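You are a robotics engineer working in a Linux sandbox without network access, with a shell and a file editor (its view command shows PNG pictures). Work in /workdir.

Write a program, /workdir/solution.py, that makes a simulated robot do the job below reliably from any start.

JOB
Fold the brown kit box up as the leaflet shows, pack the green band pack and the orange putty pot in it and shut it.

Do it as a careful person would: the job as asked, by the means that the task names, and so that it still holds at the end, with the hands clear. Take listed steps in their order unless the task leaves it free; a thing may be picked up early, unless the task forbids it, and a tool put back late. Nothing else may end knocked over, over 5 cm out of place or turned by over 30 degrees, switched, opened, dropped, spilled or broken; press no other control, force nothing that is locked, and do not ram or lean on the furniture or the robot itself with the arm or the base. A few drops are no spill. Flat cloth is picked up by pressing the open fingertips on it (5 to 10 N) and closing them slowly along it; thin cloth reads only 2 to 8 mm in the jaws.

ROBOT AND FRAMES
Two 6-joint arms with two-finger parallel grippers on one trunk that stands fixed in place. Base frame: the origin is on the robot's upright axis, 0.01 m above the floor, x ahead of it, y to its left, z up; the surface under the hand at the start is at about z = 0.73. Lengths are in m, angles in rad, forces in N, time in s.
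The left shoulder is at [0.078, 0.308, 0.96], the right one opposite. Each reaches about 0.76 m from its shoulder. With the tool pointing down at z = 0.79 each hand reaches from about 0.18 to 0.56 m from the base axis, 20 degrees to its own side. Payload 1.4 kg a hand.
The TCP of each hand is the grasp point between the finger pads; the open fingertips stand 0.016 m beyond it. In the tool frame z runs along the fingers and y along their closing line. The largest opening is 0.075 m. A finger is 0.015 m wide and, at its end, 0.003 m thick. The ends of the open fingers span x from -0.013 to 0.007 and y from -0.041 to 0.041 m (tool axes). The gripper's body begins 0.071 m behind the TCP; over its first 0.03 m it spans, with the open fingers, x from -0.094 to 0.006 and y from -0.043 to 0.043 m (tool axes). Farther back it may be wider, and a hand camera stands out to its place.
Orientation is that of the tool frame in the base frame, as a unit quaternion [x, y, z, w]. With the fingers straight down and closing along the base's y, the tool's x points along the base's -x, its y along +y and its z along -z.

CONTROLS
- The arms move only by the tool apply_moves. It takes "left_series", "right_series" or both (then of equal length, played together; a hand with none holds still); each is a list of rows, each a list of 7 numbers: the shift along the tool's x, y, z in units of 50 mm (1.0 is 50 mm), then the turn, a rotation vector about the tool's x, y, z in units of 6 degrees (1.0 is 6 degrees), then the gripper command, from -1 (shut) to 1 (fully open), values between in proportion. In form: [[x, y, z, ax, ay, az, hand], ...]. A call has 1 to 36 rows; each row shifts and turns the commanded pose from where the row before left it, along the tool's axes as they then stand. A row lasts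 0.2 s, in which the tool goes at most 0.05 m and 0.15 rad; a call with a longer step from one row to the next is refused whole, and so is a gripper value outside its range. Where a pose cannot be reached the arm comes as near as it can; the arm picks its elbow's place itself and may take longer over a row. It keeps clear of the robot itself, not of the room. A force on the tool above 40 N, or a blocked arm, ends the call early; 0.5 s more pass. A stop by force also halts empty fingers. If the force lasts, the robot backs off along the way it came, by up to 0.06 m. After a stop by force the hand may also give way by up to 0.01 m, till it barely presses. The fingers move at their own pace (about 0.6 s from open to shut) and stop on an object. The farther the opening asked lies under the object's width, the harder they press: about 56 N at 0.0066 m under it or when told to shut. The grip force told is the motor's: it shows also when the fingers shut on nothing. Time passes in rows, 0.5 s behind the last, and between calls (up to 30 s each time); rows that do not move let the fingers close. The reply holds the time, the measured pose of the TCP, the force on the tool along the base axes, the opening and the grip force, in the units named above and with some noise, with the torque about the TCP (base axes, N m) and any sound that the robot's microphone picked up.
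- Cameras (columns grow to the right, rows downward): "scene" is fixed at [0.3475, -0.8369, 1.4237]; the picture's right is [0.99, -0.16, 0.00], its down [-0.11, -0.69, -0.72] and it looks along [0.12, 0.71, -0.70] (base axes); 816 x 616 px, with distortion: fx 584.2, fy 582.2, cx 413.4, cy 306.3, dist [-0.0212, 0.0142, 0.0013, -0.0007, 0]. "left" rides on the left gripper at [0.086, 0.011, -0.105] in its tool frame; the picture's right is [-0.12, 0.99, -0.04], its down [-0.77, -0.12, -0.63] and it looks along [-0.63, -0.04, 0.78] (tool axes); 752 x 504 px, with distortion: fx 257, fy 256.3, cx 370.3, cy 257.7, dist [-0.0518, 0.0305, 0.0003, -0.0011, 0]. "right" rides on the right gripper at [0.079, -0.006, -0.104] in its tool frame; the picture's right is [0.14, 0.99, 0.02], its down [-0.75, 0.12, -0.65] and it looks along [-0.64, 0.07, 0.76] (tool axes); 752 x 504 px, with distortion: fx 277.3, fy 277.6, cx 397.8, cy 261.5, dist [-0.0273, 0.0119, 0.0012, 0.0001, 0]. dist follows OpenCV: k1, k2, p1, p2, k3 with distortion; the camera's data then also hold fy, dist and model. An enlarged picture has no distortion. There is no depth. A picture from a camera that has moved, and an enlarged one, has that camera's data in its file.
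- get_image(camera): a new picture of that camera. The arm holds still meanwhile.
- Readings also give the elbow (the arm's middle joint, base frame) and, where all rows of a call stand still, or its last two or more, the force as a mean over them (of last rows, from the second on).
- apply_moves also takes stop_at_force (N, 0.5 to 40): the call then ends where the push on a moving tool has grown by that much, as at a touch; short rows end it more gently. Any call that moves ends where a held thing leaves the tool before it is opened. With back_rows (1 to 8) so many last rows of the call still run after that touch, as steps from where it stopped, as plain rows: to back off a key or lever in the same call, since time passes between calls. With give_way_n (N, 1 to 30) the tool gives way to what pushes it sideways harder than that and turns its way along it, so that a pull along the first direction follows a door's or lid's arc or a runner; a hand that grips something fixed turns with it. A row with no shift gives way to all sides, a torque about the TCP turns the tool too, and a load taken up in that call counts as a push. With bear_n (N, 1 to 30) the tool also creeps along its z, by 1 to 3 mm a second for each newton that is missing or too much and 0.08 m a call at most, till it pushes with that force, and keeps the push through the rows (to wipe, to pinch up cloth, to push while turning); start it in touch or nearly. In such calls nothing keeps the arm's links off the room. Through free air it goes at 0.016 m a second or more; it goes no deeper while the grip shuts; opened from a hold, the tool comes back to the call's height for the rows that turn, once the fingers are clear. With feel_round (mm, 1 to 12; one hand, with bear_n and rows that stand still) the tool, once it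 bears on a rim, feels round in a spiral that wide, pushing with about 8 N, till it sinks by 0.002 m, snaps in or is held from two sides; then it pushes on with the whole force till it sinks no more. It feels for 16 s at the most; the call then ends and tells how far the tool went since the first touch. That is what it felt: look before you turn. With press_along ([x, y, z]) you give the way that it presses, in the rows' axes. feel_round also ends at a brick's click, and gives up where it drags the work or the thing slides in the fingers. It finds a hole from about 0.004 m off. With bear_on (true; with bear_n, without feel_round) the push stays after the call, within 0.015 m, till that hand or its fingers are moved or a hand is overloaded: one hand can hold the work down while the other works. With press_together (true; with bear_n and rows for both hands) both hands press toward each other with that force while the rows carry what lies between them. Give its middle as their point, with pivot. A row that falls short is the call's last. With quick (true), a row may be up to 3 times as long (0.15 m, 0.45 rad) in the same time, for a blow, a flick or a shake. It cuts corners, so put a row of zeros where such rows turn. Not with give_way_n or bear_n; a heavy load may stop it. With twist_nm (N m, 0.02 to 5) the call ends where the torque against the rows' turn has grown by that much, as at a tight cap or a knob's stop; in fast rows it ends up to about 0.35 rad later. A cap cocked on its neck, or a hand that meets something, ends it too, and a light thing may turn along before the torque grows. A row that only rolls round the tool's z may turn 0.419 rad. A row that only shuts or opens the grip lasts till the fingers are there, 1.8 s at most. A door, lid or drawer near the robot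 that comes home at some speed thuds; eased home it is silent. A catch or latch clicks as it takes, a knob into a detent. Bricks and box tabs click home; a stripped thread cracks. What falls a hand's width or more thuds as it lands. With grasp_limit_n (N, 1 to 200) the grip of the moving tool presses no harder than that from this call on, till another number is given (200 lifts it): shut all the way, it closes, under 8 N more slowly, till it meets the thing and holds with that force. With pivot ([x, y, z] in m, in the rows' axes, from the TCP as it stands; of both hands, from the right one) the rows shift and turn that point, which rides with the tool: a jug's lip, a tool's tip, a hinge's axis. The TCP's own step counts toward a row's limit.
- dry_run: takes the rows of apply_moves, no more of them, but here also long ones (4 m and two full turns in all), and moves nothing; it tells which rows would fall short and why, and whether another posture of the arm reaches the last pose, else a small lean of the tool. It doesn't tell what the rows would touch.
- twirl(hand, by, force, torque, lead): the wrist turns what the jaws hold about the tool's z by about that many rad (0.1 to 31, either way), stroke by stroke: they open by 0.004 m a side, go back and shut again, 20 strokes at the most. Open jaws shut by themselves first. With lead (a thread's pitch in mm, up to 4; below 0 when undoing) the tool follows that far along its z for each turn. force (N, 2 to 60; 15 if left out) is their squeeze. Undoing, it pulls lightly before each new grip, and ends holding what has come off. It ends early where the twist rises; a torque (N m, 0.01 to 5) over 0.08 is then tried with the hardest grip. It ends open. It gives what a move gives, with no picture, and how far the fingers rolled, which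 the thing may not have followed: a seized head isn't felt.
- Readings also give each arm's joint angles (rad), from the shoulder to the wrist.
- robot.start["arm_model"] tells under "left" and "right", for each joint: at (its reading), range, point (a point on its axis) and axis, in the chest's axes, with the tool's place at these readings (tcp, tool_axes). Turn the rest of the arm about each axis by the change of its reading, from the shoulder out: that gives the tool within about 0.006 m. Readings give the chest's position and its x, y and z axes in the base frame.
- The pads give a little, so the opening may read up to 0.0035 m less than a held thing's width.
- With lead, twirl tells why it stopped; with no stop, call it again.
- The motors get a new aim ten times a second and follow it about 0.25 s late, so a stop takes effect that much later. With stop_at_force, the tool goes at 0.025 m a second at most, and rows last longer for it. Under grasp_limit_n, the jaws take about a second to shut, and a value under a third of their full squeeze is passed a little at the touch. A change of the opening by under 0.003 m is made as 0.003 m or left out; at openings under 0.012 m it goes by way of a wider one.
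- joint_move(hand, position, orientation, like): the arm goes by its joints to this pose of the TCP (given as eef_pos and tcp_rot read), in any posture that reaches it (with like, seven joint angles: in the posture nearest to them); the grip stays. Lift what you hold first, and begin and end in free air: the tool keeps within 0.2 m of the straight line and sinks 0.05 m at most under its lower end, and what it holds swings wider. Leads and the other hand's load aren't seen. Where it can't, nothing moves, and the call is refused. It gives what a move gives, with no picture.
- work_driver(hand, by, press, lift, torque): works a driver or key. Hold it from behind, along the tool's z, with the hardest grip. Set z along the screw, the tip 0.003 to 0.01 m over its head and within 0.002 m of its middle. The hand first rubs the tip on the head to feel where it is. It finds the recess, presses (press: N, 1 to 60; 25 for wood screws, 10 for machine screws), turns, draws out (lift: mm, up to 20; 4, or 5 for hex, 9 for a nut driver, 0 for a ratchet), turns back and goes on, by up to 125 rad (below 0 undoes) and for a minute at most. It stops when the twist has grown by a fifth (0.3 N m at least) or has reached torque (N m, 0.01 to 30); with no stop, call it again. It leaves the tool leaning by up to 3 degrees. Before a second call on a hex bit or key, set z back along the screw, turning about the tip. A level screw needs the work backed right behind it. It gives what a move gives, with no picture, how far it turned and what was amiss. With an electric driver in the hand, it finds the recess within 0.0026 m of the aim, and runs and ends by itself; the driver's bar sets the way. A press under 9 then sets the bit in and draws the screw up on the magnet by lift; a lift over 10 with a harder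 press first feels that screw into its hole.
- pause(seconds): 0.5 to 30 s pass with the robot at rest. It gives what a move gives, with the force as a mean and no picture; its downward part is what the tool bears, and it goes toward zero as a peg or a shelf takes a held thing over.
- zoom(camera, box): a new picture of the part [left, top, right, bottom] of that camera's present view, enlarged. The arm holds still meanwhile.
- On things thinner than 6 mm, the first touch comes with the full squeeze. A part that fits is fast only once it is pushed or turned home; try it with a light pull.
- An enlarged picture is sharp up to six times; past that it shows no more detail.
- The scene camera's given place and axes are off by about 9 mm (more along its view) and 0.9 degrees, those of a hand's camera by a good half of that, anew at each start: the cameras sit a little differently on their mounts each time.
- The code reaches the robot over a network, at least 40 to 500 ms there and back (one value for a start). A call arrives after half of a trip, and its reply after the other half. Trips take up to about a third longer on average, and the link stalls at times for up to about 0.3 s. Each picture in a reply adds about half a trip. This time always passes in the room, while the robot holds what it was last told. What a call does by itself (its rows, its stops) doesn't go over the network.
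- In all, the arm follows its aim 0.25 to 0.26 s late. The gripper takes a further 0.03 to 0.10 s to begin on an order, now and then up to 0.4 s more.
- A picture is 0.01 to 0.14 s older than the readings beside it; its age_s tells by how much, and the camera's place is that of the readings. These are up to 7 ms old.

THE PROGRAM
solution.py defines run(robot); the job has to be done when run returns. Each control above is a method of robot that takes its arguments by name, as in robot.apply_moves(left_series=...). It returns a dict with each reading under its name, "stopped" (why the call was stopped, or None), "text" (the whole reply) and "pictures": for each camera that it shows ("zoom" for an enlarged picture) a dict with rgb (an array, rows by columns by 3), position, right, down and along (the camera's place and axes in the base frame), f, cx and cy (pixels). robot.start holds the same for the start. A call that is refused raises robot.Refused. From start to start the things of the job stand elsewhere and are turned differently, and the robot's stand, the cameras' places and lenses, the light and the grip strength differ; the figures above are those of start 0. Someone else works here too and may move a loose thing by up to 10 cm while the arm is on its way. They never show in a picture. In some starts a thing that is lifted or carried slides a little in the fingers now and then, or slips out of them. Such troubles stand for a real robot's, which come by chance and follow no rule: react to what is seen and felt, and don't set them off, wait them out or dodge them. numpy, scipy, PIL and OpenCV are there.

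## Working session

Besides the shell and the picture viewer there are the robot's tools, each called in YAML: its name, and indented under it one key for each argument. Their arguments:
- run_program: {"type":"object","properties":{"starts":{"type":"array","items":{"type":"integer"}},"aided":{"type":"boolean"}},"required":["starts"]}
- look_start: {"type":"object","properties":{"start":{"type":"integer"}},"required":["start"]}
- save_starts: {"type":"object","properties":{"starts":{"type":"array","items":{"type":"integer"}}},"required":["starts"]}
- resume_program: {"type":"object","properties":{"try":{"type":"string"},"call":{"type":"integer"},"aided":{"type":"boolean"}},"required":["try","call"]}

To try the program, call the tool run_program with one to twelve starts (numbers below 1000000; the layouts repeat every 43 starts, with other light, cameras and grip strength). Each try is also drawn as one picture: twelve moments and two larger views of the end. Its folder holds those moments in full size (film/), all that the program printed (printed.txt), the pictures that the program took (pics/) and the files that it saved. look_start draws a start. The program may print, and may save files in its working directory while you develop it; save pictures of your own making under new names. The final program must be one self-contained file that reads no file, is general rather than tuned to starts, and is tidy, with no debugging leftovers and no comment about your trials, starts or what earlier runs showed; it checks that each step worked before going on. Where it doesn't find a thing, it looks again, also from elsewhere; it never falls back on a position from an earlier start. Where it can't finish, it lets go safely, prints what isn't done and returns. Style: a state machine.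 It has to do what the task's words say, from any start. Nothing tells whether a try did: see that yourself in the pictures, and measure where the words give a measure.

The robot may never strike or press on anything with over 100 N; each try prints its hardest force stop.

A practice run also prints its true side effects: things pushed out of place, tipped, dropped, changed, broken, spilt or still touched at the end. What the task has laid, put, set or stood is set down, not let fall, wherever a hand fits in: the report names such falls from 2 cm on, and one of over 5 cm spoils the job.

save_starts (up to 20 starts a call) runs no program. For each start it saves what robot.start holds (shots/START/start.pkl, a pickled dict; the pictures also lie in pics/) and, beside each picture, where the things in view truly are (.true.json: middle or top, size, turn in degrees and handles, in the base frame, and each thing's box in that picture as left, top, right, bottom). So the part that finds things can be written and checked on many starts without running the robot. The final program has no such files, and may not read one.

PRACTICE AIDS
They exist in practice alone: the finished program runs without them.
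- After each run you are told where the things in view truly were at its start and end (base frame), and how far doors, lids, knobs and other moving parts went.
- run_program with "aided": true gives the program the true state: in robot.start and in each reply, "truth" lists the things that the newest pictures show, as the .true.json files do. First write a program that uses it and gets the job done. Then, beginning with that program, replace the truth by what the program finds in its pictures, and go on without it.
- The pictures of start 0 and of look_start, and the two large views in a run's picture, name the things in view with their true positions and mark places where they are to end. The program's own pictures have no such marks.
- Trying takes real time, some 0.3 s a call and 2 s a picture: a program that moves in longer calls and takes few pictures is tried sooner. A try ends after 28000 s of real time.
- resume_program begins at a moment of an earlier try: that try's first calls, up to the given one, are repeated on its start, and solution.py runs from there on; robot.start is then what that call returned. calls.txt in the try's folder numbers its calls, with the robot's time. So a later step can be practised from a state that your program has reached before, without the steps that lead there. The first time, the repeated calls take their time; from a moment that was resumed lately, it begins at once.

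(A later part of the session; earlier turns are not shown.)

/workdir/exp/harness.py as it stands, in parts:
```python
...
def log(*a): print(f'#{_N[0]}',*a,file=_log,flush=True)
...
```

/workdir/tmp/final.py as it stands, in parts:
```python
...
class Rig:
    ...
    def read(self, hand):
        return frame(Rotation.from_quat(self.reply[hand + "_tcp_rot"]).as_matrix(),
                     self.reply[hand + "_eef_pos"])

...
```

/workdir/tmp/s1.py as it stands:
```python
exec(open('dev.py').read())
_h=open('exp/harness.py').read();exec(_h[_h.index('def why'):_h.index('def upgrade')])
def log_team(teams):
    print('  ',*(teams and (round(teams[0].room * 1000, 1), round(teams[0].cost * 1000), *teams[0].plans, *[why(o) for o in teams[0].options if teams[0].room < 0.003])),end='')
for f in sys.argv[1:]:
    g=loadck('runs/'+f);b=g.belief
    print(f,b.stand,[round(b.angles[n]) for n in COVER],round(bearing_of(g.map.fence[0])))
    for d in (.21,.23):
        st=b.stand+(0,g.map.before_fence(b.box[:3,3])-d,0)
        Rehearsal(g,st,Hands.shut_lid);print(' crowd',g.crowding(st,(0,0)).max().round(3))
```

```bash
cd /workdir && ls runs/098_start131 | grep -v "^ck\|^fit" ; grep -l "left the tool" runs/*/log.txt | while read f; do d=$(dirname $f); n=$(grep "left the tool" $f | head -1 | cut -d' ' -f1); echo "$d $(grep 'left the tool' $f | cut -c1-60 | tr '\n' ' ')"; grep -B8 "left the tool" $f | grep -E "planned Take|tip" | tail -2 | cut -c1-150; done; cat runs/098_start131/printed.txt | head
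```

```text
calls.txt
film
film.png
log.txt
pics
printed.txt
solution.py
runs/072_start1 #334 TEXT stopped in row 2 (left hand): the held thing left  
runs/072_start17 #331 TEXT stopped in row 1 (left hand): the held thing left  
runs/073_start1 #429 TEXT stopped in row 1 (left hand): the held thing left  #430 TEXT stopped in row 5 (left hand): the held thing left  
runs/077_start3 #304 TEXT stopped in row 1 (left hand): the held thing left  
runs/077_start7 #538 TEXT stopped in row 2 (left hand): the held thing left  #539 TEXT stopped in row 1 (left hand): the held thing left  
runs/081_start1 #354 TEXT stopped in row 2 (left hand): the held thing left  
runs/081_start10 #451 TEXT stopped in row 2 (left hand): the held thing left  
runs/081_start12 #341 TEXT stopped in row 2 (left hand): the held thing left  
runs/081_start2 #373 TEXT stopped in row 1 (left hand): the held thing left  
runs/081_start7 #389 TEXT stopped in row 2 (left hand): the held thing left  
runs/081_start9 #361 TEXT stopped in row 1 (left hand): the held thing left  
runs/082_start2 #374 TEXT stopped in row 2 (left hand): the held thing left  
runs/083_start10 #460 TEXT stopped in row 1 (left hand): the held thing left  #461 TEXT stopped in row 1 (left hand): the held thing left  
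runs/083_start6 #818 TEXT stopped in row 3 (right hand): the held thing left 
#816 t1665.0 right tip [159.9  10.    2.2] lag [-1.  -2.6  5.3] F [-4.  -1.9  8.7] gap 69.0 0.1 tilt [-19.2   8. ]
#817 t1667.8 right tip [161.2   8.7   4.1] lag [ 0.4 -3.8 -0.7] F [7.7 3.5 1.7] gap 45.3 10.8 tilt [-20.    8.2]
runs/085_start13 #349 TEXT stopped in row 1 (left hand): the held thing left  #686 TEXT stopped in row 3 (left hand): the held thing left  
#684 t1254.4 left tip [254.3  52.7  10.3] lag [-0.1 -3.6  4.8] F [ 2.1 -0.1  9.8] gap 74.7 0.1 tilt [-28.3  19.2]
#685 t1257.2 left tip [258.2  51.1  16.9] lag [ 3.8 -5.2  4.4] F [ 7.7 -2.5  3.8] gap 50.0 8.4 tilt [-29.1  19.7]
runs/085_start2 #376 TEXT stopped in row 1 (left hand): the held thing left  
runs/085_start4 #366 TEXT stopped in row 2 (left hand): the held thing left  #369 TEXT stopped in row 3 (left hand): the held thing left  
runs/085_start6 #350 TEXT stopped in row 1 (left hand): the held thing left  
runs/085_start9 #426 TEXT stopped in row 6 (left hand): the held thing left  
runs/087_start16 #429 TEXT stopped in row 2 (left hand): the held thing left  #558 TEXT stopped in row 1 (left hand): the held thing left  #683 TEXT stopped in row 1 (left hand): the held thing left  #686 TEXT stopped in row 1 (left hand): the held thing left  
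runs/087_start2 #333 TEXT stopped in row 1 (left hand): the held thing left  #334 TEXT stopped in row 1 (left hand): the held thing left  
runs/087_start3 #332 TEXT stopped in row 1 (left hand): the held thing left  
runs/087_start5 #355 TEXT stopped in row 1 (left hand): the held thing left  
runs/087_start9 #413 TEXT stopped in row 1 (left hand): the held thing left  
runs/089_start1 #393 TEXT stopped in row 1 (left hand): the held thing left  #714 TEXT stopped in row 13 (left hand): the held thing left 
#711 t1627.0 left tip [176.   68.8   8.7] lag [-3.6 -1.   5.2] F [ 0.3 -0.3  6.6] gap 74.5 0.0 tilt [-19.4  10.1]
#712 t1630.3 left tip [178.6  67.3  12.6] lag [-1.1 -2.6  1.4] F [-1.4  0.9 -0.2] gap 49.4 9.0 tilt [-20.1   9.9]
runs/089_start17 #380 TEXT stopped in row 1 (left hand): the held thing left  #796 TEXT stopped in row 6 (right hand): the held thing left 
#793 t1416.0 right tip [166.5 -70.2  11.5] lag [-1.1  1.7  4.5] F [-3.6 -1.5  7.1] gap 74.9 0.0 tilt [-18.9  -6.8]
#794 t1418.5 right tip [169.8 -69.5  15.2] lag [2.3 2.4 1.2] F [-5.3 -2.   1.3] gap 54.6 15.2 tilt [-19.5  -7.1]
runs/089_start19 #388 TEXT stopped in row 5 (left hand): the held thing left  
runs/089_start4 #370 TEXT stopped in row 1 (left hand): the held thing left  
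runs/089_start6 #347 TEXT stopped in row 3 (left hand): the held thing left  
runs/089_start7 #438 TEXT stopped in row 1 (left hand): the held thing left  
runs/090_start15 #333 TEXT stopped in row 3 (left hand): the held thing left  
runs/090_start43 #375 TEXT stopped in row 3 (left hand): the held thing left  
runs/090_start46 #394 TEXT stopped in row 1 (left hand): the held thing left  #397 TEXT stopped in row 3 (left hand): the held thing left  
runs/090_start54 #402 TEXT stopped in row 4 (left hand): the held thing left  
runs/090_start56 #353 TEXT stopped in row 4 (left hand): the held thing left  
runs/090_start59 #568 TEXT stopped in row 1 (left hand): the held thing left  
runs/091_start20 #412 TEXT stopped in row 2 (left hand): the held thing left  
runs/091_start21 #329 TEXT stopped in row 1 (left hand): the held thing left  
runs/091_start24 #464 TEXT stopped in row 1 (left hand): the held thing left  
runs/091_start27 #405 TEXT stopped in row 1 (left hand): the held thing left  
runs/091_start29 #360 TEXT stopped in row 1 (left hand): the held thing left  
runs/091_start30 #373 TEXT stopped in row 1 (left hand): the held thing left  
runs/093_start44 #399 TEXT stopped in row 1 (left hand): the held thing left  #402 TEXT stopped in row 3 (left hand): the held thing left  
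runs/093_start45 #360 TEXT stopped in row 1 (left hand): the held thing left  #630 TEXT stopped in row 10 (right hand): the held thing lef 
#627 t1280.3 right tip [246.4 -15.7  10.8] lag [-1.4 -2.   4.4] F [-2.3 -2.   6.2] gap 74.9 0.0 tilt [-21.6 -31. ]
#628 t1283.0 right tip [248.7 -13.6  15.9] lag [0.9 0.2 2.7] F [-4.7 -1.7  0.5] gap 54.9 14.5 tilt [-21.9 -31.5]
runs/093_start47 #405 TEXT stopped in row 4 (left hand): the held thing left  
runs/093_start50 #485 TEXT stopped in row 1 (left hand): the held thing left  #486 TEXT stopped in row 4 (left hand): the held thing left  
runs/093_start60 #336 TEXT stopped in row 4 (left hand): the held thing left  
runs/093_start62 #319 TEXT stopped in row 1 (left hand): the held thing left  #322 TEXT stopped in row 3 (left hand): the held thing left  #323 TEXT stopped in row 1 (left hand): the held thing left  
runs/094_start49 #347 TEXT stopped in row 5 (left hand): the held thing left  
runs/094_start50 #436 TEXT stopped in row 1 (left hand): the held thing left  #439 TEXT stopped in row 4 (left hand): the held thing left  #440 TEXT stopped in row 2 (left hand): the held thing left  #441 TEXT stopped in row 2 (left hand): the held thing left  #457 TEXT stopped in row 9 (left hand): the held thing left  #646 TEXT stopped in row 2 (left hand): the held thing left  
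#454 t880.1 left tip [22.  81.4 32.8] lag [-7.4 30.6 -2.2] F [-4.2 10.3  0.5] gap 8.4 36.1 tilt [5.6 1.1]
#454 t880.1 right tip [-42.7  66.2  15.1] lag [ -4.  -10.4  -8.1] F [-1.8 -9.1 -0.2] gap 12.7 0.0 tilt [  0.7 -35.1]
runs/094_start52 #386 TEXT stopped in row 5 (left hand): the held thing left  
runs/094_start55 #338 TEXT stopped in row 1 (left hand): the held thing left  
runs/094_start64 #362 TEXT stopped in row 1 (left hand): the held thing left  #365 TEXT stopped in row 3 (left hand): the held thing left  
runs/094_start65 #372 TEXT stopped in row 1 (left hand): the held thing left  
runs/094_start66 #399 TEXT stopped in row 1 (left hand): the held thing left  #402 TEXT stopped in row 5 (left hand): the held thing left  #757 TEXT stopped in row 3 (right hand): the held thing left 
#755 t1542.4 right tip [ 287.8 -106.3   12.7] lag [-1.3  1.1  3.5] F [-8.8 -2.4  6.4] gap 75.1 0.0 tilt [-35.2  -7. ]
#756 t1545.3 right tip [ 289.4 -106.6   15.4] lag [0.2 0.8 0.2] F [-4.7 -0.3  1.3] gap 54.1 14.9 tilt [-35.5  -7.3]
runs/094_start70 #357 TEXT stopped in row 1 (left hand): the held thing left  
runs/094_start95 #377 TEXT stopped in row 1 (left hand): the held thing left  
runs/095_start55 #354 TEXT stopped in row 1 (left hand): the held thing left  
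runs/095_start87 #339 TEXT stopped in row 1 (left hand): the held thing left  #475 TEXT stopped in row 2 (left hand): the held thing left  
runs/095_start94 #442 TEXT stopped in row 2 (left hand): the held thing left  
runs/095_start96 #505 TEXT stopped in row 1 (left hand): the held thing left  
runs/095_start97 #368 TEXT stopped in row 4 (left hand): the held thing left  
runs/096_start102 #365 TEXT stopped in row 6 (left hand): the held thing left  
runs/096_start111 #486 TEXT stopped in row 1 (left hand): the held thing left  #488 TEXT stopped in row 2 (left hand): the held thing left  
runs/096_start138 #751 TEXT stopped in row 1 (right hand): the held thing left 
#748 t1624.6 right tip [237.2 224.9   9.5] lag [8.7 3.6 9.1] F [-5.9 -2.4  4.6] gap 71.4 0.0 tilt [-14.8 -40.9]
#749 t1627.8 right tip [231.3 223.3  13.2] lag [2.8 2.2 1.3] F [-1.6 -1.2 -0.3] gap 47.0 9.5 tilt [-13.8 -40.7]
runs/096_start149 #384 TEXT stopped in row 1 (left hand): the held thing left  
runs/096_start87 #400 TEXT stopped in row 1 (left hand): the held thing left  
runs/096_start97 #337 TEXT stopped in row 1 (left hand): the held thing left  #340 TEXT stopped in row 3 (left hand): the held thing left  #341 TEXT stopped in row 1 (left hand): the held thing left  
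runs/097_start131 #360 TEXT stopped in row 4 (left hand): the held thing left  
runs/097_start132 #338 TEXT stopped in row 1 (left hand): the held thing left  #341 TEXT stopped in row 3 (left hand): the held thing left  
runs/097_start133 #374 TEXT stopped in row 5 (left hand): the held thing left  
runs/097_start134 #329 TEXT stopped in row 1 (left hand): the held thing left  
runs/097_start137 #454 TEXT stopped in row 2 (left hand): the held thing left  #457 TEXT stopped in row 7 (left hand): the held thing left  #458 TEXT stopped in row 2 (left hand): the held thing left  
runs/098_start131 #737 TEXT stopped in row 19 (left hand): the held thing left 
#734 t1427.1 left tip [176.7  53.    9.2] lag [-1.6  3.9  2.3] F [ 1.8 -2.1  8.9] gap 74.8 0.1 tilt [-20.1  13.9]
#735 t1430.1 left tip [180.5  51.9  11.3] lag [ 2.1  2.6 -0.4] F [-2.3  1.5  2. ] gap 51.3 11.3 tilt [-20.8  14.3]
runs/098_start146 #325 TEXT stopped in row 1 (left hand): the held thing left  
runs/098_start149 #334 TEXT stopped in row 1 (left hand): the held thing left  
runs/098_start150 #326 TEXT stopped in row 1 (left hand): the held thing left  
runs/098_start152 #372 TEXT stopped in row 1 (left hand): the held thing left  #375 TEXT stopped in row 4 (left hand): the held thing left  #376 TEXT stopped in row 1 (left hand): the held thing left  
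runs/098_start153 #336 TEXT stopped in row 1 (left hand): the held thing left  #339 TEXT stopped in row 5 (left hand): the held thing left  
runs/098_start52 #362 TEXT stopped in row 5 (left hand): the held thing left  
```

```bash
cd /workdir && for r in 094 096 097 098; do for f in runs/${r}_start*/log.txt; do awk -v f=$f '/(planned|roomiest.*) Take (left|right) green/{t=$0; sub(/.*Take /,"",t)} /tip/&&/gap (4[0-9]|5[0-9])\.[0-9] 1[0-9]\./{ if(t!=""){g=$0; sub(/.*gap /,"",g); sub(/ tilt.*/,"",g); split(f,a,"/"); print a[2], t, "=>", g; t=""} } /Take (left|right) orang/{t=""}' $f; done; done | sed 's/_start/:/' | column -c 200
```

```text
bash: column: command not found
```

```bash
cd /workdir && cat > tmp/tk.py <<'E'
import glob,re,sys
for r in sys.argv[1:]:
  for f in sorted(glob.glob(f'runs/{r}_start*/log.txt')):
    L=open(f).read().split('\n');t=None;out=[]
    for i,l in enumerate(L):
        m=re.search(r'Take (left|right) (green|orang) e\S+ s\[.*\] (t\S+ l\S+ r\S+ a\S+)',l)
        if m: t=m
        m=re.search(r'tip .* gap (\d+\.\d) (\d+\.\d) tilt',l)
        if t and m and 35<float(m[1])<66 and 4<float(m[2])<25:
            s=f'{t[1][0]} {t[3]} g{m[1]} f{m[2]}'
            for k in L[i+1:i+14]:
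                if 'left the tool' in k: s+=' SLIP'
                q=re.search(r'in hand (\S+) (\[.*?\]) (\[.*\])',k)
                if q: s+=' '+re.sub(r' +',' ',q[2]+q[3])
                q=re.search(r'tip .* gap (\d+\.\d) (\d+\.\d) tilt',k)
                if q: s+=f' ->{q[1]}';break
            if t[2]=='green': out.append(s)
            t=None
    for s in out[:1]: print(f[5:-8].replace('_start',':'),s)
E
python3 tmp/tk.py 089 090 091 093 094 095 096 097 098 | sort -t g -k2 | awk '{print}' | cut -c1-110 | tail -32; python3 tmp/tk.py 089 090 091 093 094 095 096 097 098 | wc -l
```

```text
097:148 l t1 l0 r-1 a-1 g44.4 f12.4 [ 0. 0.3 -3.1][-0.1 -1.5 -0.4] ->44.4
098:115 l t0 l2 r0 a-2 g44.6 f12.9 [ 1.2 0.3 -3.8][-0.1 -0.5 -0.4] ->44.6
098:152 r t-2 l52 r-1 a-18 g44.6 f12.9 [-3.6 0.5 -2.4][ 0.4 -2.2 -0.5] ->44.8
097:137 r t-1 l24 r-2 a-3 g44.7 f13.1 [-3.3 1.2 -2. ][-0.1 1. 0.3] ->44.7
097:139 r t-0 l26 r-3 a-3 g44.7 f13.3 [-2.3 3.1 -0. ][-0.1 0.4 -0.2] ->44.9
097:146 r t-3 l45 r-3 a-3 g45.2 f10.7 [-4.8 -0.3 -5.1][0.2 4.6 0.3] ->45.1
098:153 r t-3 l40 r-2 a-2 g45.2 f11.4 [ 1.9 0.6 -5.6][ 0.2 5.2 -0.5] ->45.2
098:149 l t1 l28 r-3 a-21 g45.2 f12.7 [ 2.3 0.8 -0.3][ 0.4 -1.3 -1.2] ->45.2
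096:115 r t-3 l41 r-3 a-3 g45.4 f11.4 [ 3.2 -0.8 -4.9][ 0.3 -2. 1.2] ->45.0
097:134 l t-1 l2 r-6 a-7 g45.4 f13.6 [ 3.4 1.6 -4.1][ 0.5 -1.4 0.9] ->45.1
097:93 r t-3 l30 r-4 a-0 g45.6 f12.5 [ 2.5 -2. -2.3][ 1.6 -0.6 2.4] ->45.2
098:146 r t-4 l44 r-3 a-3 g45.7 f10.6 [-3.7 -1.4 -0.1][0.4 3.5 1.2] ->44.7
096:114 r t-2 l1 r8 a0 g45.9 f12.0 [-2.8 1. -0.1][ 0.4 -1.7 0.6] ->45.9
095:55 l t-2 l26 r-8 a-16 g46.0 f11.9 [ 7.1 1.8 -2.8][ 0.7 -2.8 0.4] ->46.0
097:86 r t-5 l39 r-4 a-2 g46.3 f12.0 [ 1.9 -0.9 -4.6][0.7 7.1 0.9] ->45.5
097:144 l t6 l22 r3 a0 g46.4 f10.7 [ 2. 0.7 -2.1][ 0.2 -3.5 -3.6] ->46.4
096:111 r t-4 l31 r-4 a-4 g46.4 f11.1 [ 5.6 0.4 -2.5][ 1.2 -2.8 1.8] ->46.2
096:100 r t-6 l18 r-4 a-1 g46.6 f11.5 [-1.3 -0.9 -2.2][0.9 0.3 3.6] ->46.6
096:99 l t9 l40 r2 a0 g46.8 f11.5 [-5.7 3.6 -5.6][-0.3 2.7 -2.6] ->46.5
096:138 r t-5 l48 r-5 a-4 g47.0 f9.5 SLIP
096:102 r t-7 l37 r-7 a-3 g47.1 f10.5 [-0. -3.8 -4.4][1.5 1.8 2.9] ->45.6
098:52 r t-7 l43 r-5 a-2 g47.3 f8.8 [-1.2 -1.8 0.4][2. 5.2 1.2] ->45.8
095:98 l t-3 l25 r-9 a-7 g47.5 f9.2 [ 2.2 -1. -5.7][ 1.2 -0.8 0.9] ->46.1
097:132 l t7 l16 r10 a0 g47.6 f9.8 [ 2.6 2.1 -0.1][-0.6 -4.7 -4.9] ->47.6
096:149 l t-11 l45 r-10 a-3 g48.0 f14.3 [-0.2 -0.6 -8.4][1.2 2.3 0.3] ->47.8
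097:147 r t-4 l38 r-5 a-2 g48.2 f12.6 [-4.2 -1.7 -3.2][-0.1 0. 1.3] ->47.5
097:133 r t-4 l32 r-5 a-2 g49.0 f10.1 [-3.9 -0.3 0.9][-1.2 -1.3 1. ] ->48.7
096:87 l t13 l21 r5 a0 g49.6 f8.4 [-3. 2.1 2. ][-1.2 3.3 -3.3] ->48.8
097:131 l t13 l25 r3 a0 g49.9 f9.6 [-1.1 3.2 3.2][-1.5 0.2 -5. ] ->47.6
098:150 r t-13 l47 r-10 a-4 g50.9 f9.8 [ 7.5 -1.5 2.3][0.6 2.3 1.3] ->47.1
098:131 l t15 l25 r5 a0 g51.3 f11.3 SLIP
096:97 l t18 l25 r7 a0 g52.8 f9.1 [-16.9 2.5 8. ][-1.5 8. -3.8] ->51.0
32
```

```bash
cd /workdir && awk -F'[# ]' '$2>=748 && $2<=900' runs/098_start131/log.txt | grep -E "stand \[|edged|stowed|CK|TROUBLE" | cut -c1-100 | head -40; cat tmp/s6.py; grep -n "^TIGHT\|^ENOUGH\|TIGHT," src/*.py | head -3
```

```text
#750 stand [385. -71.   3.] -13.1 0
#750 stand [ 385. -171.    3.] 5.5 0
#759 TROUBLE the green band pack is no longer where it was
#771 stand [385. -71.   3.] -7.9 0
#771 stand [ 385. -171.    3.] -5.3 0
#771 stand [360. -12.   3.] -60.0 0
#771 stand [ 385. -241.    3.] 5.1 0
#782 TROUBLE the green band pack is no longer where it was
#794 stand [385. -71.   3.] -60.0 0
#794 stand [ 385. -171.    3.] -7.7 0
#794 stand [360. -12.   3.] 3.1 0
#804 TROUBLE the green band pack is no longer where it was
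#817 stand [385. -71.   3.] -18.8 0
#817 stand [ 385. -171.    3.] 6.3 0
#829 TROUBLE the green band pack is no longer where it was
#841 stand [385. -71.   3.] -7.8 0
#841 stand [ 385. -171.    3.] -4.3 0
#841 stand [360. -12.   3.] -18.7 0
#841 stand [ 385. -241.    3.] 5.3 0
#852 TROUBLE the green band pack is no longer where it was
#864 CK shut t1984
#864 stand [ 385. -128.    3.] -1.5 0
#864 stand [ 385. -128.   -7.] 1.2 0
#864 stand [ 385. -128.   13.] -1.5 0
#864 stand [ 410. -126.    3.] -1.0 0
#864 stand [ 360. -130.    3.] -2.2 0
#864 stand [ 385. -163.    3.] -2.6 0
#864 stand [385. -93.   3.] -10.2 0
#864 stand [ 360. -130.  -15.] -8.9 0
#864 stand [ 410. -126.   21.] -3.7 0
#898 CK check t2086
exec(open('tmp/s1.py').read().split('for f in sys')[0])
import re,glob
def up(g):
    for it,new in zip(g.items,make_items()): it.footprint,it.leeway=new.footprint,new.leeway
for d in sys.argv[1:]:
    L=open(f'runs/{d}/log.txt').read()
    n=re.findall(r'#(\d+) CK pack',L)[-1];g=loadck(f'runs/{d}/ck{n}.pkl');up(g)
    for it in g.items:
        if it.packed is not None and it.round: it.packed=shifted(it.packed,.002*X)
    print('\n'+d,end=' ');Rehearsal(g,g.belief.stand,lambda h:h.choose(h.puts(h.taken)))
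    n=re.findall(r'#(\d+) CK shut',L)[0];g=loadck(f'runs/{d}/ck{n}.pkl');up(g)
    it=g.items[0];it.packed=None;print('\n      retake',end='');Rehearsal(g,g.belief.stand,lambda h:h.fetch(it))
src/e_room.py:9:AMPLE, ENOUGH, TIGHT, HOPELESS = 20 * MM, 3 * MM, -4.5 * MM, -60 * MM
```

```bash
cd /workdir && for s in 52 115 152; do echo == $s; n=$(grep -n "stowed green" runs/098_start$s/log.txt | head -1 | cut -d: -f1); tail -n +$n runs/098_start$s/log.txt | sed '/CK shut/q' | grep -E "stand \[|edged|stowed|TROUBLE|Take|Nudge" | cut -c1-90; done; awk -F'[# ]' '$2>=668 && $2<=700' runs/098_start115/log.txt | cut -c1-120
```

```text
== 52
#736 stowed green [-1.1  2.1]
#740 stand [385. -53.   3.] -4.1 0
#740 stand [ 385. -154.    3.] 4.1 0
#749 planned Take right green e180 s[0. 0.] t0 l-1 r-0 a0 g68
#751 TROUBLE the green band pack is no longer where it was
#763 stand [385. -53.   3.] -14.4 0
#763 stand [ 385. -154.    3.] -1.5 0
#763 stand [360.   8.   3.] -18.5 0
#763 stand [ 385. -224.    3.] -2.4 0
#763 stand [ 385. -154.   28.] -6.2 0
#763 stand [ 385. -224.  -22.] -4.8 0
#763 stand [ 385. -284.    3.] -15.9 0
#770 planned Take right green e0 s[0. 0.] t1 l14 r-3 a-9 g68
#784 stowed green [10.7  6.7]
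== 115
#725 stowed green [4.3 7.3]
#729 stand [385. -63.   3.] -5.2 0
#729 stand [ 385. -163.    3.] 0.4 0
#729 stand [360.  -3.   3.] -8.5 0
#729 stand [ 385. -233.    3.] 2.2 0
#736 planned Take left green e0 s[0. 0.] t-15 l44 r-5 a-32 g72
#739 TROUBLE the green band pack is no longer where it was
#750 stand [385. -63.   3.] -10.2 0
#750 stand [ 385. -163.    3.] 6.3 0
#757 planned Take right green e0 s[0. 0.] t1 l25 r-2 a-24 g68
#759 roomiest 1.8 15 Take right green e0 s[0. 0.] t1 l21 r4 a-0 g68
#775 stowed green [14.   9.7]
== 152
#717 stowed green [8.  4.4]
#719 stand [386. -86.   3.] -5.7 0
#719 stand [385. -95.   3.] -0.9 0
#719 stand [ 385. -195.    3.] 4.4 0
#726 planned Take left green e0 s[0. 0.] t-5 l36 r-3 a-20 g70
#731 TROUBLE the green band pack is no longer where it was
#744 stand [385. -95.   3.] -12.4 0
#744 stand [ 385. -195.    3.] -1.6 0
#744 stand [360. -35.   3.] -60.0 0
#744 stand [ 385. -265.    3.] -0.9 0
#744 stand [ 385. -195.   28.] -1.6 0
#744 stand [ 385. -265.  -22.] -5.4 0
#744 stand [ 385. -325.    3.] 5.6 0
#751 planned Take right green e180 s[0. 0.] t-0 l-2 r0 a0 g68
#753 TROUBLE the green band pack is no longer where it was
#764 stand [385. -95.   3.] -60.0 0
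#764 stand [ 385. -195.    3.] -60.0 0
#764 stand [360. -35.   3.] 3.7 0
#771 planned Take right green e180 s[0. 0.] t-13 l17 r1 a-16 g75
#774 TROUBLE the green band pack is no longer where it was
#789 stand [385. -95.   3.] -2.8 0
#789 stand [ 385. -195.    3.] 5.4 0
#799 planned Take right green e180 s[0. 0.] t0 l-1 r0 a0 g68
#801 TROUBLE the green band pack is no longer where it was
#813 stand [385. -95.   3.] -9.3 0
#813 stand [ 385. -195.    3.] 0.7 0
#813 stand [360. -35.   3.] -60.0 0
#813 stand [ 385. -265.    3.] -0.5 0
#813 stand [ 385. -195.   28.] 1.8 0
#820 planned Take right green e0 s[0. 0.] t1 l10 r1 a-14 g68
#822 roomiest -0.9 19 Take right green e0 s[0. 0.] t-0 l10 r-6 a-4 g68 ['0:-1 p1-6']
#837 stowed green [13.4  7.9]
#669 item orang 1.0 [349. -58. 738.] 0 [339. -46. 747.] -44.0 0
#669 stowed orang [10.2 33.7]
#671 roomiest 12.6 4 Peer
#673 item green 0.69 [534.   6. 746.] 79 [518.  19. 765.] 79.0 90
#673 stand [384. -53.   3.] -1.5 0
#673 stand [385. -63.   3.] -1.7 0
#673 stand [ 385. -163.    3.] 5.4 0
#673 roomiest 15.2 1 Grip right near at-0 f1 p1 g0
#677 fit r 0.63 [384. -54.] 3 d [  6. -12.   4.] -1  rim=81/90 inner=99/90
#678 t1340.4 right tip [-91.    1.   27.2] lag [0.5 1.1 1.2] F [-1.1 -0.3  1.9] gap 2.2 30.5 tilt [0.2 0.7]
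#679 t1343.2 left tip [-85.7 534.7 247.6] lag [ 3.4  1.  -0.4] F [2.6 2.5 2.1] gap 74.9 0.1 tilt [-10.   -7.8]
#679 t1343.2 right tip [ -99.8 -106.4   27.9] lag [-3.9  2.4  0. ] F [ 2.5  2.4 -3.1] gap 2.2 30.6 tilt [0.8 0.6]
#682 fit rs 0.80 [ 381. -165.] 2 d [ 1. -8.  4.] -1  rim=81/90 inner=99/90
#682 planned Take right green e0 s[0. 0.] t-1 l27 r-2 a-1 g68
#682 planned Put right 34,3 y-74 l26 r1 [13.  14.7  7.8]
#684 item green 0.33 [533.  14. 746.] 80 [518.  19. 765.] 79.0 90
#684 TROUBLE the green band pack is no longer where it was
#687 roomiest 15.2 4 Peer
#692 roomiest 63.3 3 Peer
#694 fit lr 0.72 [ 384. -168.] 3 d [  4. -11.   4.] 0  rim=81/90 inner=99/90
#694 item green 0.88 [472.  14. 735.] 74
#695 roomiest 13.0 2 Peer
#697 item green 1.0 [468.  11. 734.] 73 [464.  21. 741.] 74.0 180
#697 stand [385. -63.   3.] -14.2 0
#697 stand [ 385. -163.    3.] 6.6 0
#697 roomiest 16.0 1 Grip right near at1 f1 p1 g0
```

```bash
cd /workdir && cp -r src old/src098 && grep -n "^class Item" -A42 src/i_table.py; grep -n "^def " src/a_geom.py; grep -n "    def move(" -A48 src/f_rig.py
```

```text
160:class Item:
161-    """A flat thing of a strong colour; its pose is that of the middle of its underside."""
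162-
163-    def __init__(self, name, size, corner, edge, tint, berths):
164-        self.name, self.size, self.tint = name, np.array(size) * MM, np.array(tint)
165-        self.round = size[0] == size[1]
166-        core, rises = np.sign(ROUND) * (self.size / 2 - corner * MM), np.radians([0, 45, 90])
167-        self.body = np.vstack([prism(core + ROUND * (corner - edge + edge * np.sin(rise)) * MM, low, self.size[2] - low)
168-                               for rise, low in zip(rises, edge * (1 - np.cos(rises)) * MM)])
169-        self.bulk = self.body + 4 * MM * np.sign(self.body - self.body.mean(0))
170-        self.footprint = self.body if self.round else block(*zip(self.body.min(0), self.body.max(0)))
171-        self.berths = [frame(spin(Z, yaw), (sx * x * MM, sy * y * MM, 0)) for x, y, yaw in berths
172-                       for sx in (1, -1) for sy in (1, -1)]
173-        self.pose, self.grip, self.packed = None, None, None
174-        self.fallen, self.leaning, self.leeway = False, False, 1.5 * MM
175-
176-    @property
177-    def propped(self):
178-        return abs(self.pose[2, 2]) < 0.98
179-
180-    @property
181-    def levelling(self):
182-        """The way in which to draw it when it is not level: off its prop, or from its edge onto its base."""
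183-        normal = self.pose[:3, 2] * np.sign(self.pose[2, 2])
184-        return unit(normal * [1, 1, 0]) * (-1 if self.round and normal[2] < 0.45 else 1)
185-
186-    def rays(self, view):
187-        """The camera's rays that show its colour, and which of them are in plain sight."""
188-        colour = np.log(view.smooth)
189-        colour -= np.median(colour[colour[..., 2] >= np.percentile(colour[..., 2], 90)], 0)
190-        strength = ((colour @ self.tint.T).min(2) * (view.smooth.max(2) > 35)).astype(np.float32)
191-        broad = cv2.morphologyEx(strength, cv2.MORPH_OPEN, np.ones((5, 5)))
192-        labels = cv2.connectedComponents((strength > np.clip(broad + 0.15, 0.25, 1)).astype(np.uint8))[1]
193-        pixels = np.argwhere(np.isin(labels, labels[broad > 1.1]))[:, ::-1]
194-        if not len(pixels):
195-            return np.zeros((0, 3)), np.zeros(0, bool)
196-        flat = cv2.undistortPoints(((pixels - view.centre) / view.focal)[:, None], np.eye(3), view.dist)[:, 0]
197-        return np.c_[flat, np.ones(len(flat))], view.inside(pixels) & (view.hidden[pixels[:, 1], pixels[:, 0]] == 0)
198-
199-    def fit(self, camera, rays, plain, guesses, spreads):
200-        """The pose near a guess, and as low as it, whose outline best matches the rays, and the share that matches."""
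201-        reach = rays @ ROUND.T
202-        plain, reach = plain[reach.argmax(0)], reach.max(0)
23:def frame(rot=None, pos=(0, 0, 0)):
31:def rodrigues(vec):
35:def rotvec(rot):
39:def spin(axis, degrees):
43:def cross(a, b):
47:def pivot(point, axis):
53:def turned(terms, radians):
57:def inverse(pose):
61:def apply(pose, points):
65:def unit(vec):
69:def heading(degrees):
73:def bearing_of(way):
77:def shifted(pose, way):
81:def blend(a, b, share):
105:def attitude(yaw, lean_to=0.0, lean=0.0):
110:def tip_pose(point, rot, tip=TIP):
114:def lowest_tip(rot, y=0.0):
119:def link_frames(hand, joints):
127:def joint_lines(links):
133:def forward(hand, joints):
137:def solve_joints(hand, pose):
156:def within_reach(hand, pose):
162:def block(xs, ys, zs):
167:def hand_parts(gap):
192:def arm_parts(hand, pose, gap, joints=None):
197:def weight_torques(hand, joints):
212:def pressing(hand, pose, force, point=TIP):
108:    def move(self, hand, path, step=0.045, **options):
109-        self.move_together([{hand: goal} for goal in path], step, **options)
110-
111-    @property
112-    def table(self):
113-        return self.belief.box[2, 3] - HALF_CARD
114-
115-    def space(self, hand, touching=(), alone=False, box=None):
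116-        """The space for an arm: beside the other one as it stands, or alone."""
117-        other = OTHER[hand]
118-        pieces = [(block(*PLATFORM), 10 * MM),
119-                  *((piece, (-1, -0.025) if name[0] in touching else 0) for name, piece in self.obstacles.items())]
120-        if not alone:
121-            pieces += zip(arm_parts(other, self.pose(other), self.gap(other)), 2 * PADDING)
122-        offsets = solve_joints(hand, self.read(hand))[0] - solve_joints(hand, self.pose(hand))[0]
123-        return Space(hand, offsets, self.belief.box if box is None else box, self.belief.angles, pieces, touching)
124-
125-    def travel(self, hand, goal, gap):
126-        if np.linalg.norm((self.aim(hand) - goal) * (0.1, 0.1, 0.1, 1)) > 0.08:
127-            self.belief.loosen_arm(hand)
128-        route = self.space(hand).route(self.aim(hand), goal, gap)
129-        self.opening[hand] = gap
130-        self.move(hand, route, grasp_limit_n=200)
131-        self.anchor(hand)
132-
133-    def anchor(self, hand):
134-        """A stop leaves the commanded pose only roughly known; a move by the joints, in free air, sets it anew."""
135-        if hand in self.adrift:
136-            pose = self.command[hand]
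137-            with contextlib.suppress(self.robot.Refused):
138-                if not self.call("joint_move", hand=hand, position=pose[:3, 3].tolist(),
139-                                 orientation=Rotation.from_matrix(pose[:3, :3]).as_quat().tolist(),
140-                                 like=list(self.reply[hand + "_joint angles"]))["stopped"]:
141-                    self.adrift.remove(hand)
142-
143-    def park(self, hand):
144-        goal = forward(hand, PARKED[hand])
145-        if np.abs(self.aim(hand) - goal).max() > 0.02:
146-            self.travel(hand, goal, self.opening[hand])
147-
148-    def settle(self, hand, pose, step=0.015):
149-        """Goes to a pose in free air and makes up for the arm's lag; gives the amount made up."""
150-        self.move(hand, [pose], step, stop_at_force=GUARD)
151-        trim = -0.7 * np.clip(self.lag(hand), -4 * MM, 4 * MM)
152-        self.move(hand, [shifted(pose, trim)], step)
153-        return trim
154-
155-    def bearing(self, hand):
156-        return self.reply[hand + "_ft_force"][2]
```

```bash
cd /workdir && sed -n 55,108p src/f_rig.py; cat tmp/s1.py | head -30; sed -n 20,40p exp/fakehooks.py
```

```text
        now, rows = {hand: (self.command[hand], self.opening[hand]) for hand in goals[0]}, []
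        for number, goal in enumerate(goals):
            ends, count = dict(now), 1
            for hand, end in goal.items():
                pose, opening = now[hand]
                if np.isscalar(end):
                    now[hand] = ends[hand] = pose, end
                    continue
                end, wanted = end if isinstance(end, tuple) else (end, opening)
                ends[hand] = within_reach(hand, self.belief.read_pose(hand, end)), wanted
                way = inverse(pose) @ ends[hand][0]
                turn = np.linalg.norm(rotvec(way[:3, :3])) / min(0.145, 12 * step)
                count = max(count, int(max(np.linalg.norm(way[:3, 3]) / step, turn,
                                           abs(wanted - opening) / step)) + 1)
            for share in np.arange(1, count + 1) / count:
                rows.append((number, {hand: (blend(pose, ends[hand][0], share), opening + (ends[hand][1] - opening) * share)
                                      for hand, (pose, opening) in now.items()}))
            now = ends
        return rows

    def series(self, rows):
        """Rows as the robot takes them: for each hand, the steps from its present command on."""
        series, now = collections.defaultdict(list), dict(self.command)
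        for _, row in rows:
            for hand, (pose, opening) in row.items():
                way, now[hand] = inverse(now[hand]) @ pose, pose
                grip = np.clip(2 * opening / OPEN - 1, -1, 1)
                series[hand + "_series"].append(np.r_[way[:3, 3] / 0.05, np.degrees(rotvec(way[:3, :3])) / 6, grip].tolist())
        return series

    def would_meet(self, goals, step):
        """Whether the robot would cut this move short to keep clear of itself."""
        return "would meet" in self.robot.dry_run(**self.series(self.rows(goals, step)[:36]))["text"]

    def move_together(self, goals, step=0.045, **options):
        """Takes the hands through goals; each gives a hand a pose, an opening, or both."""
        rows = self.rows(goals, step)
        for first in range(0, len(rows), 36):
            reply = self.call("apply_moves", **self.series(rows[first:first + 36]), **options)
            for hand, end in rows[:first + 36][-1][1].items():
                self.command[hand], self.opening[hand] = end
            if reply["stopped"] or "out of reach" in reply["text"]:
                for hand in HANDS if reply["stopped"] else goals[0]:
                    self.command[hand] = self.read(hand)
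                    self.adrift.add(hand)
                released = re.search(r"row (\d+).*left the tool", reply["text"])
                if not released:
                    raise Trouble("a move was cut short")
                number, row = rows[:first + int(released[1])][-1]
                self.opening.update({hand: opening for hand, (_, opening) in row.items()})
                self.move_together(goals[number:], step, **options)
                return

    def move(self, hand, path, step=0.045, **options):
exec(open('dev.py').read())
_h=open('exp/harness.py').read();exec(_h[_h.index('def why'):_h.index('def upgrade')])
def log_team(teams):
    print('  ',*(teams and (round(teams[0].room * 1000, 1), round(teams[0].cost * 1000), *teams[0].plans, *[why(o) for o in teams[0].options if teams[0].room < 0.003])),end='')
for f in sys.argv[1:]:
    g=loadck('runs/'+f);b=g.belief
    print(f,b.stand,[round(b.angles[n]) for n in COVER],round(bearing_of(g.map.fence[0])))
    for d in (.21,.23):
        st=b.stand+(0,g.map.before_fence(b.box[:3,3])-d,0)
        Rehearsal(g,st,Hands.shut_lid);print(' crowd',g.crowding(st,(0,0)).max().round(3))
        return s.pack
    s.covered=getattr(s.map,"covered",[]) if START in(1,7) else []
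    if START in(1,7): s.covered=apply(s.belief.box,[(x*MM,y*MM,0) for x in range(-10,30,4) for y in range(-336,-316,4)])
    return s.sides
_survey.__doc__='s';Job.survey=_survey
def _find(it,b,m,v): return it.pose,1
cloth_on_flap=lambda *a:[];Item.find=_find;report_item=lambda *a:0;Packer.check_grip=lambda s:0
_tk=Packer.take;_sd=Packer.set_down;_dr=Packer.nudge
def _take(s,t,m):
    it=t.item;s._w=dict.fromkeys(HANDS,it.size[1])
    try: _tk(s,t,m)
    finally: s._w={s.taken.hand:it.size[1]} if s.taken else {}
def _set(s,*a): _sd(s,*a);s._w={}
def _nudge(s,n,m):
    _dr(s,n,m);n.item.pose=shifted(n.item.pose,n.aside)
Packer.take=_take;Packer.set_down=_set;Packer.nudge=_nudge
_si=Still.__init__;_cl=Hands.clinch;_C=[0]
def _clinch(s,a,c): _C[0]=s.belief.box@shifted(c.local,np.array([-.01,.01,0]));_cl(s,a,c)
Hands.clinch=_clinch;Still.__init__=lambda s,h,p,g:_si(s,h,_C[0],g)
_bd=Hands.bear_down
def _b(s,*a): _bd(s,*a);s.clicked=True
```

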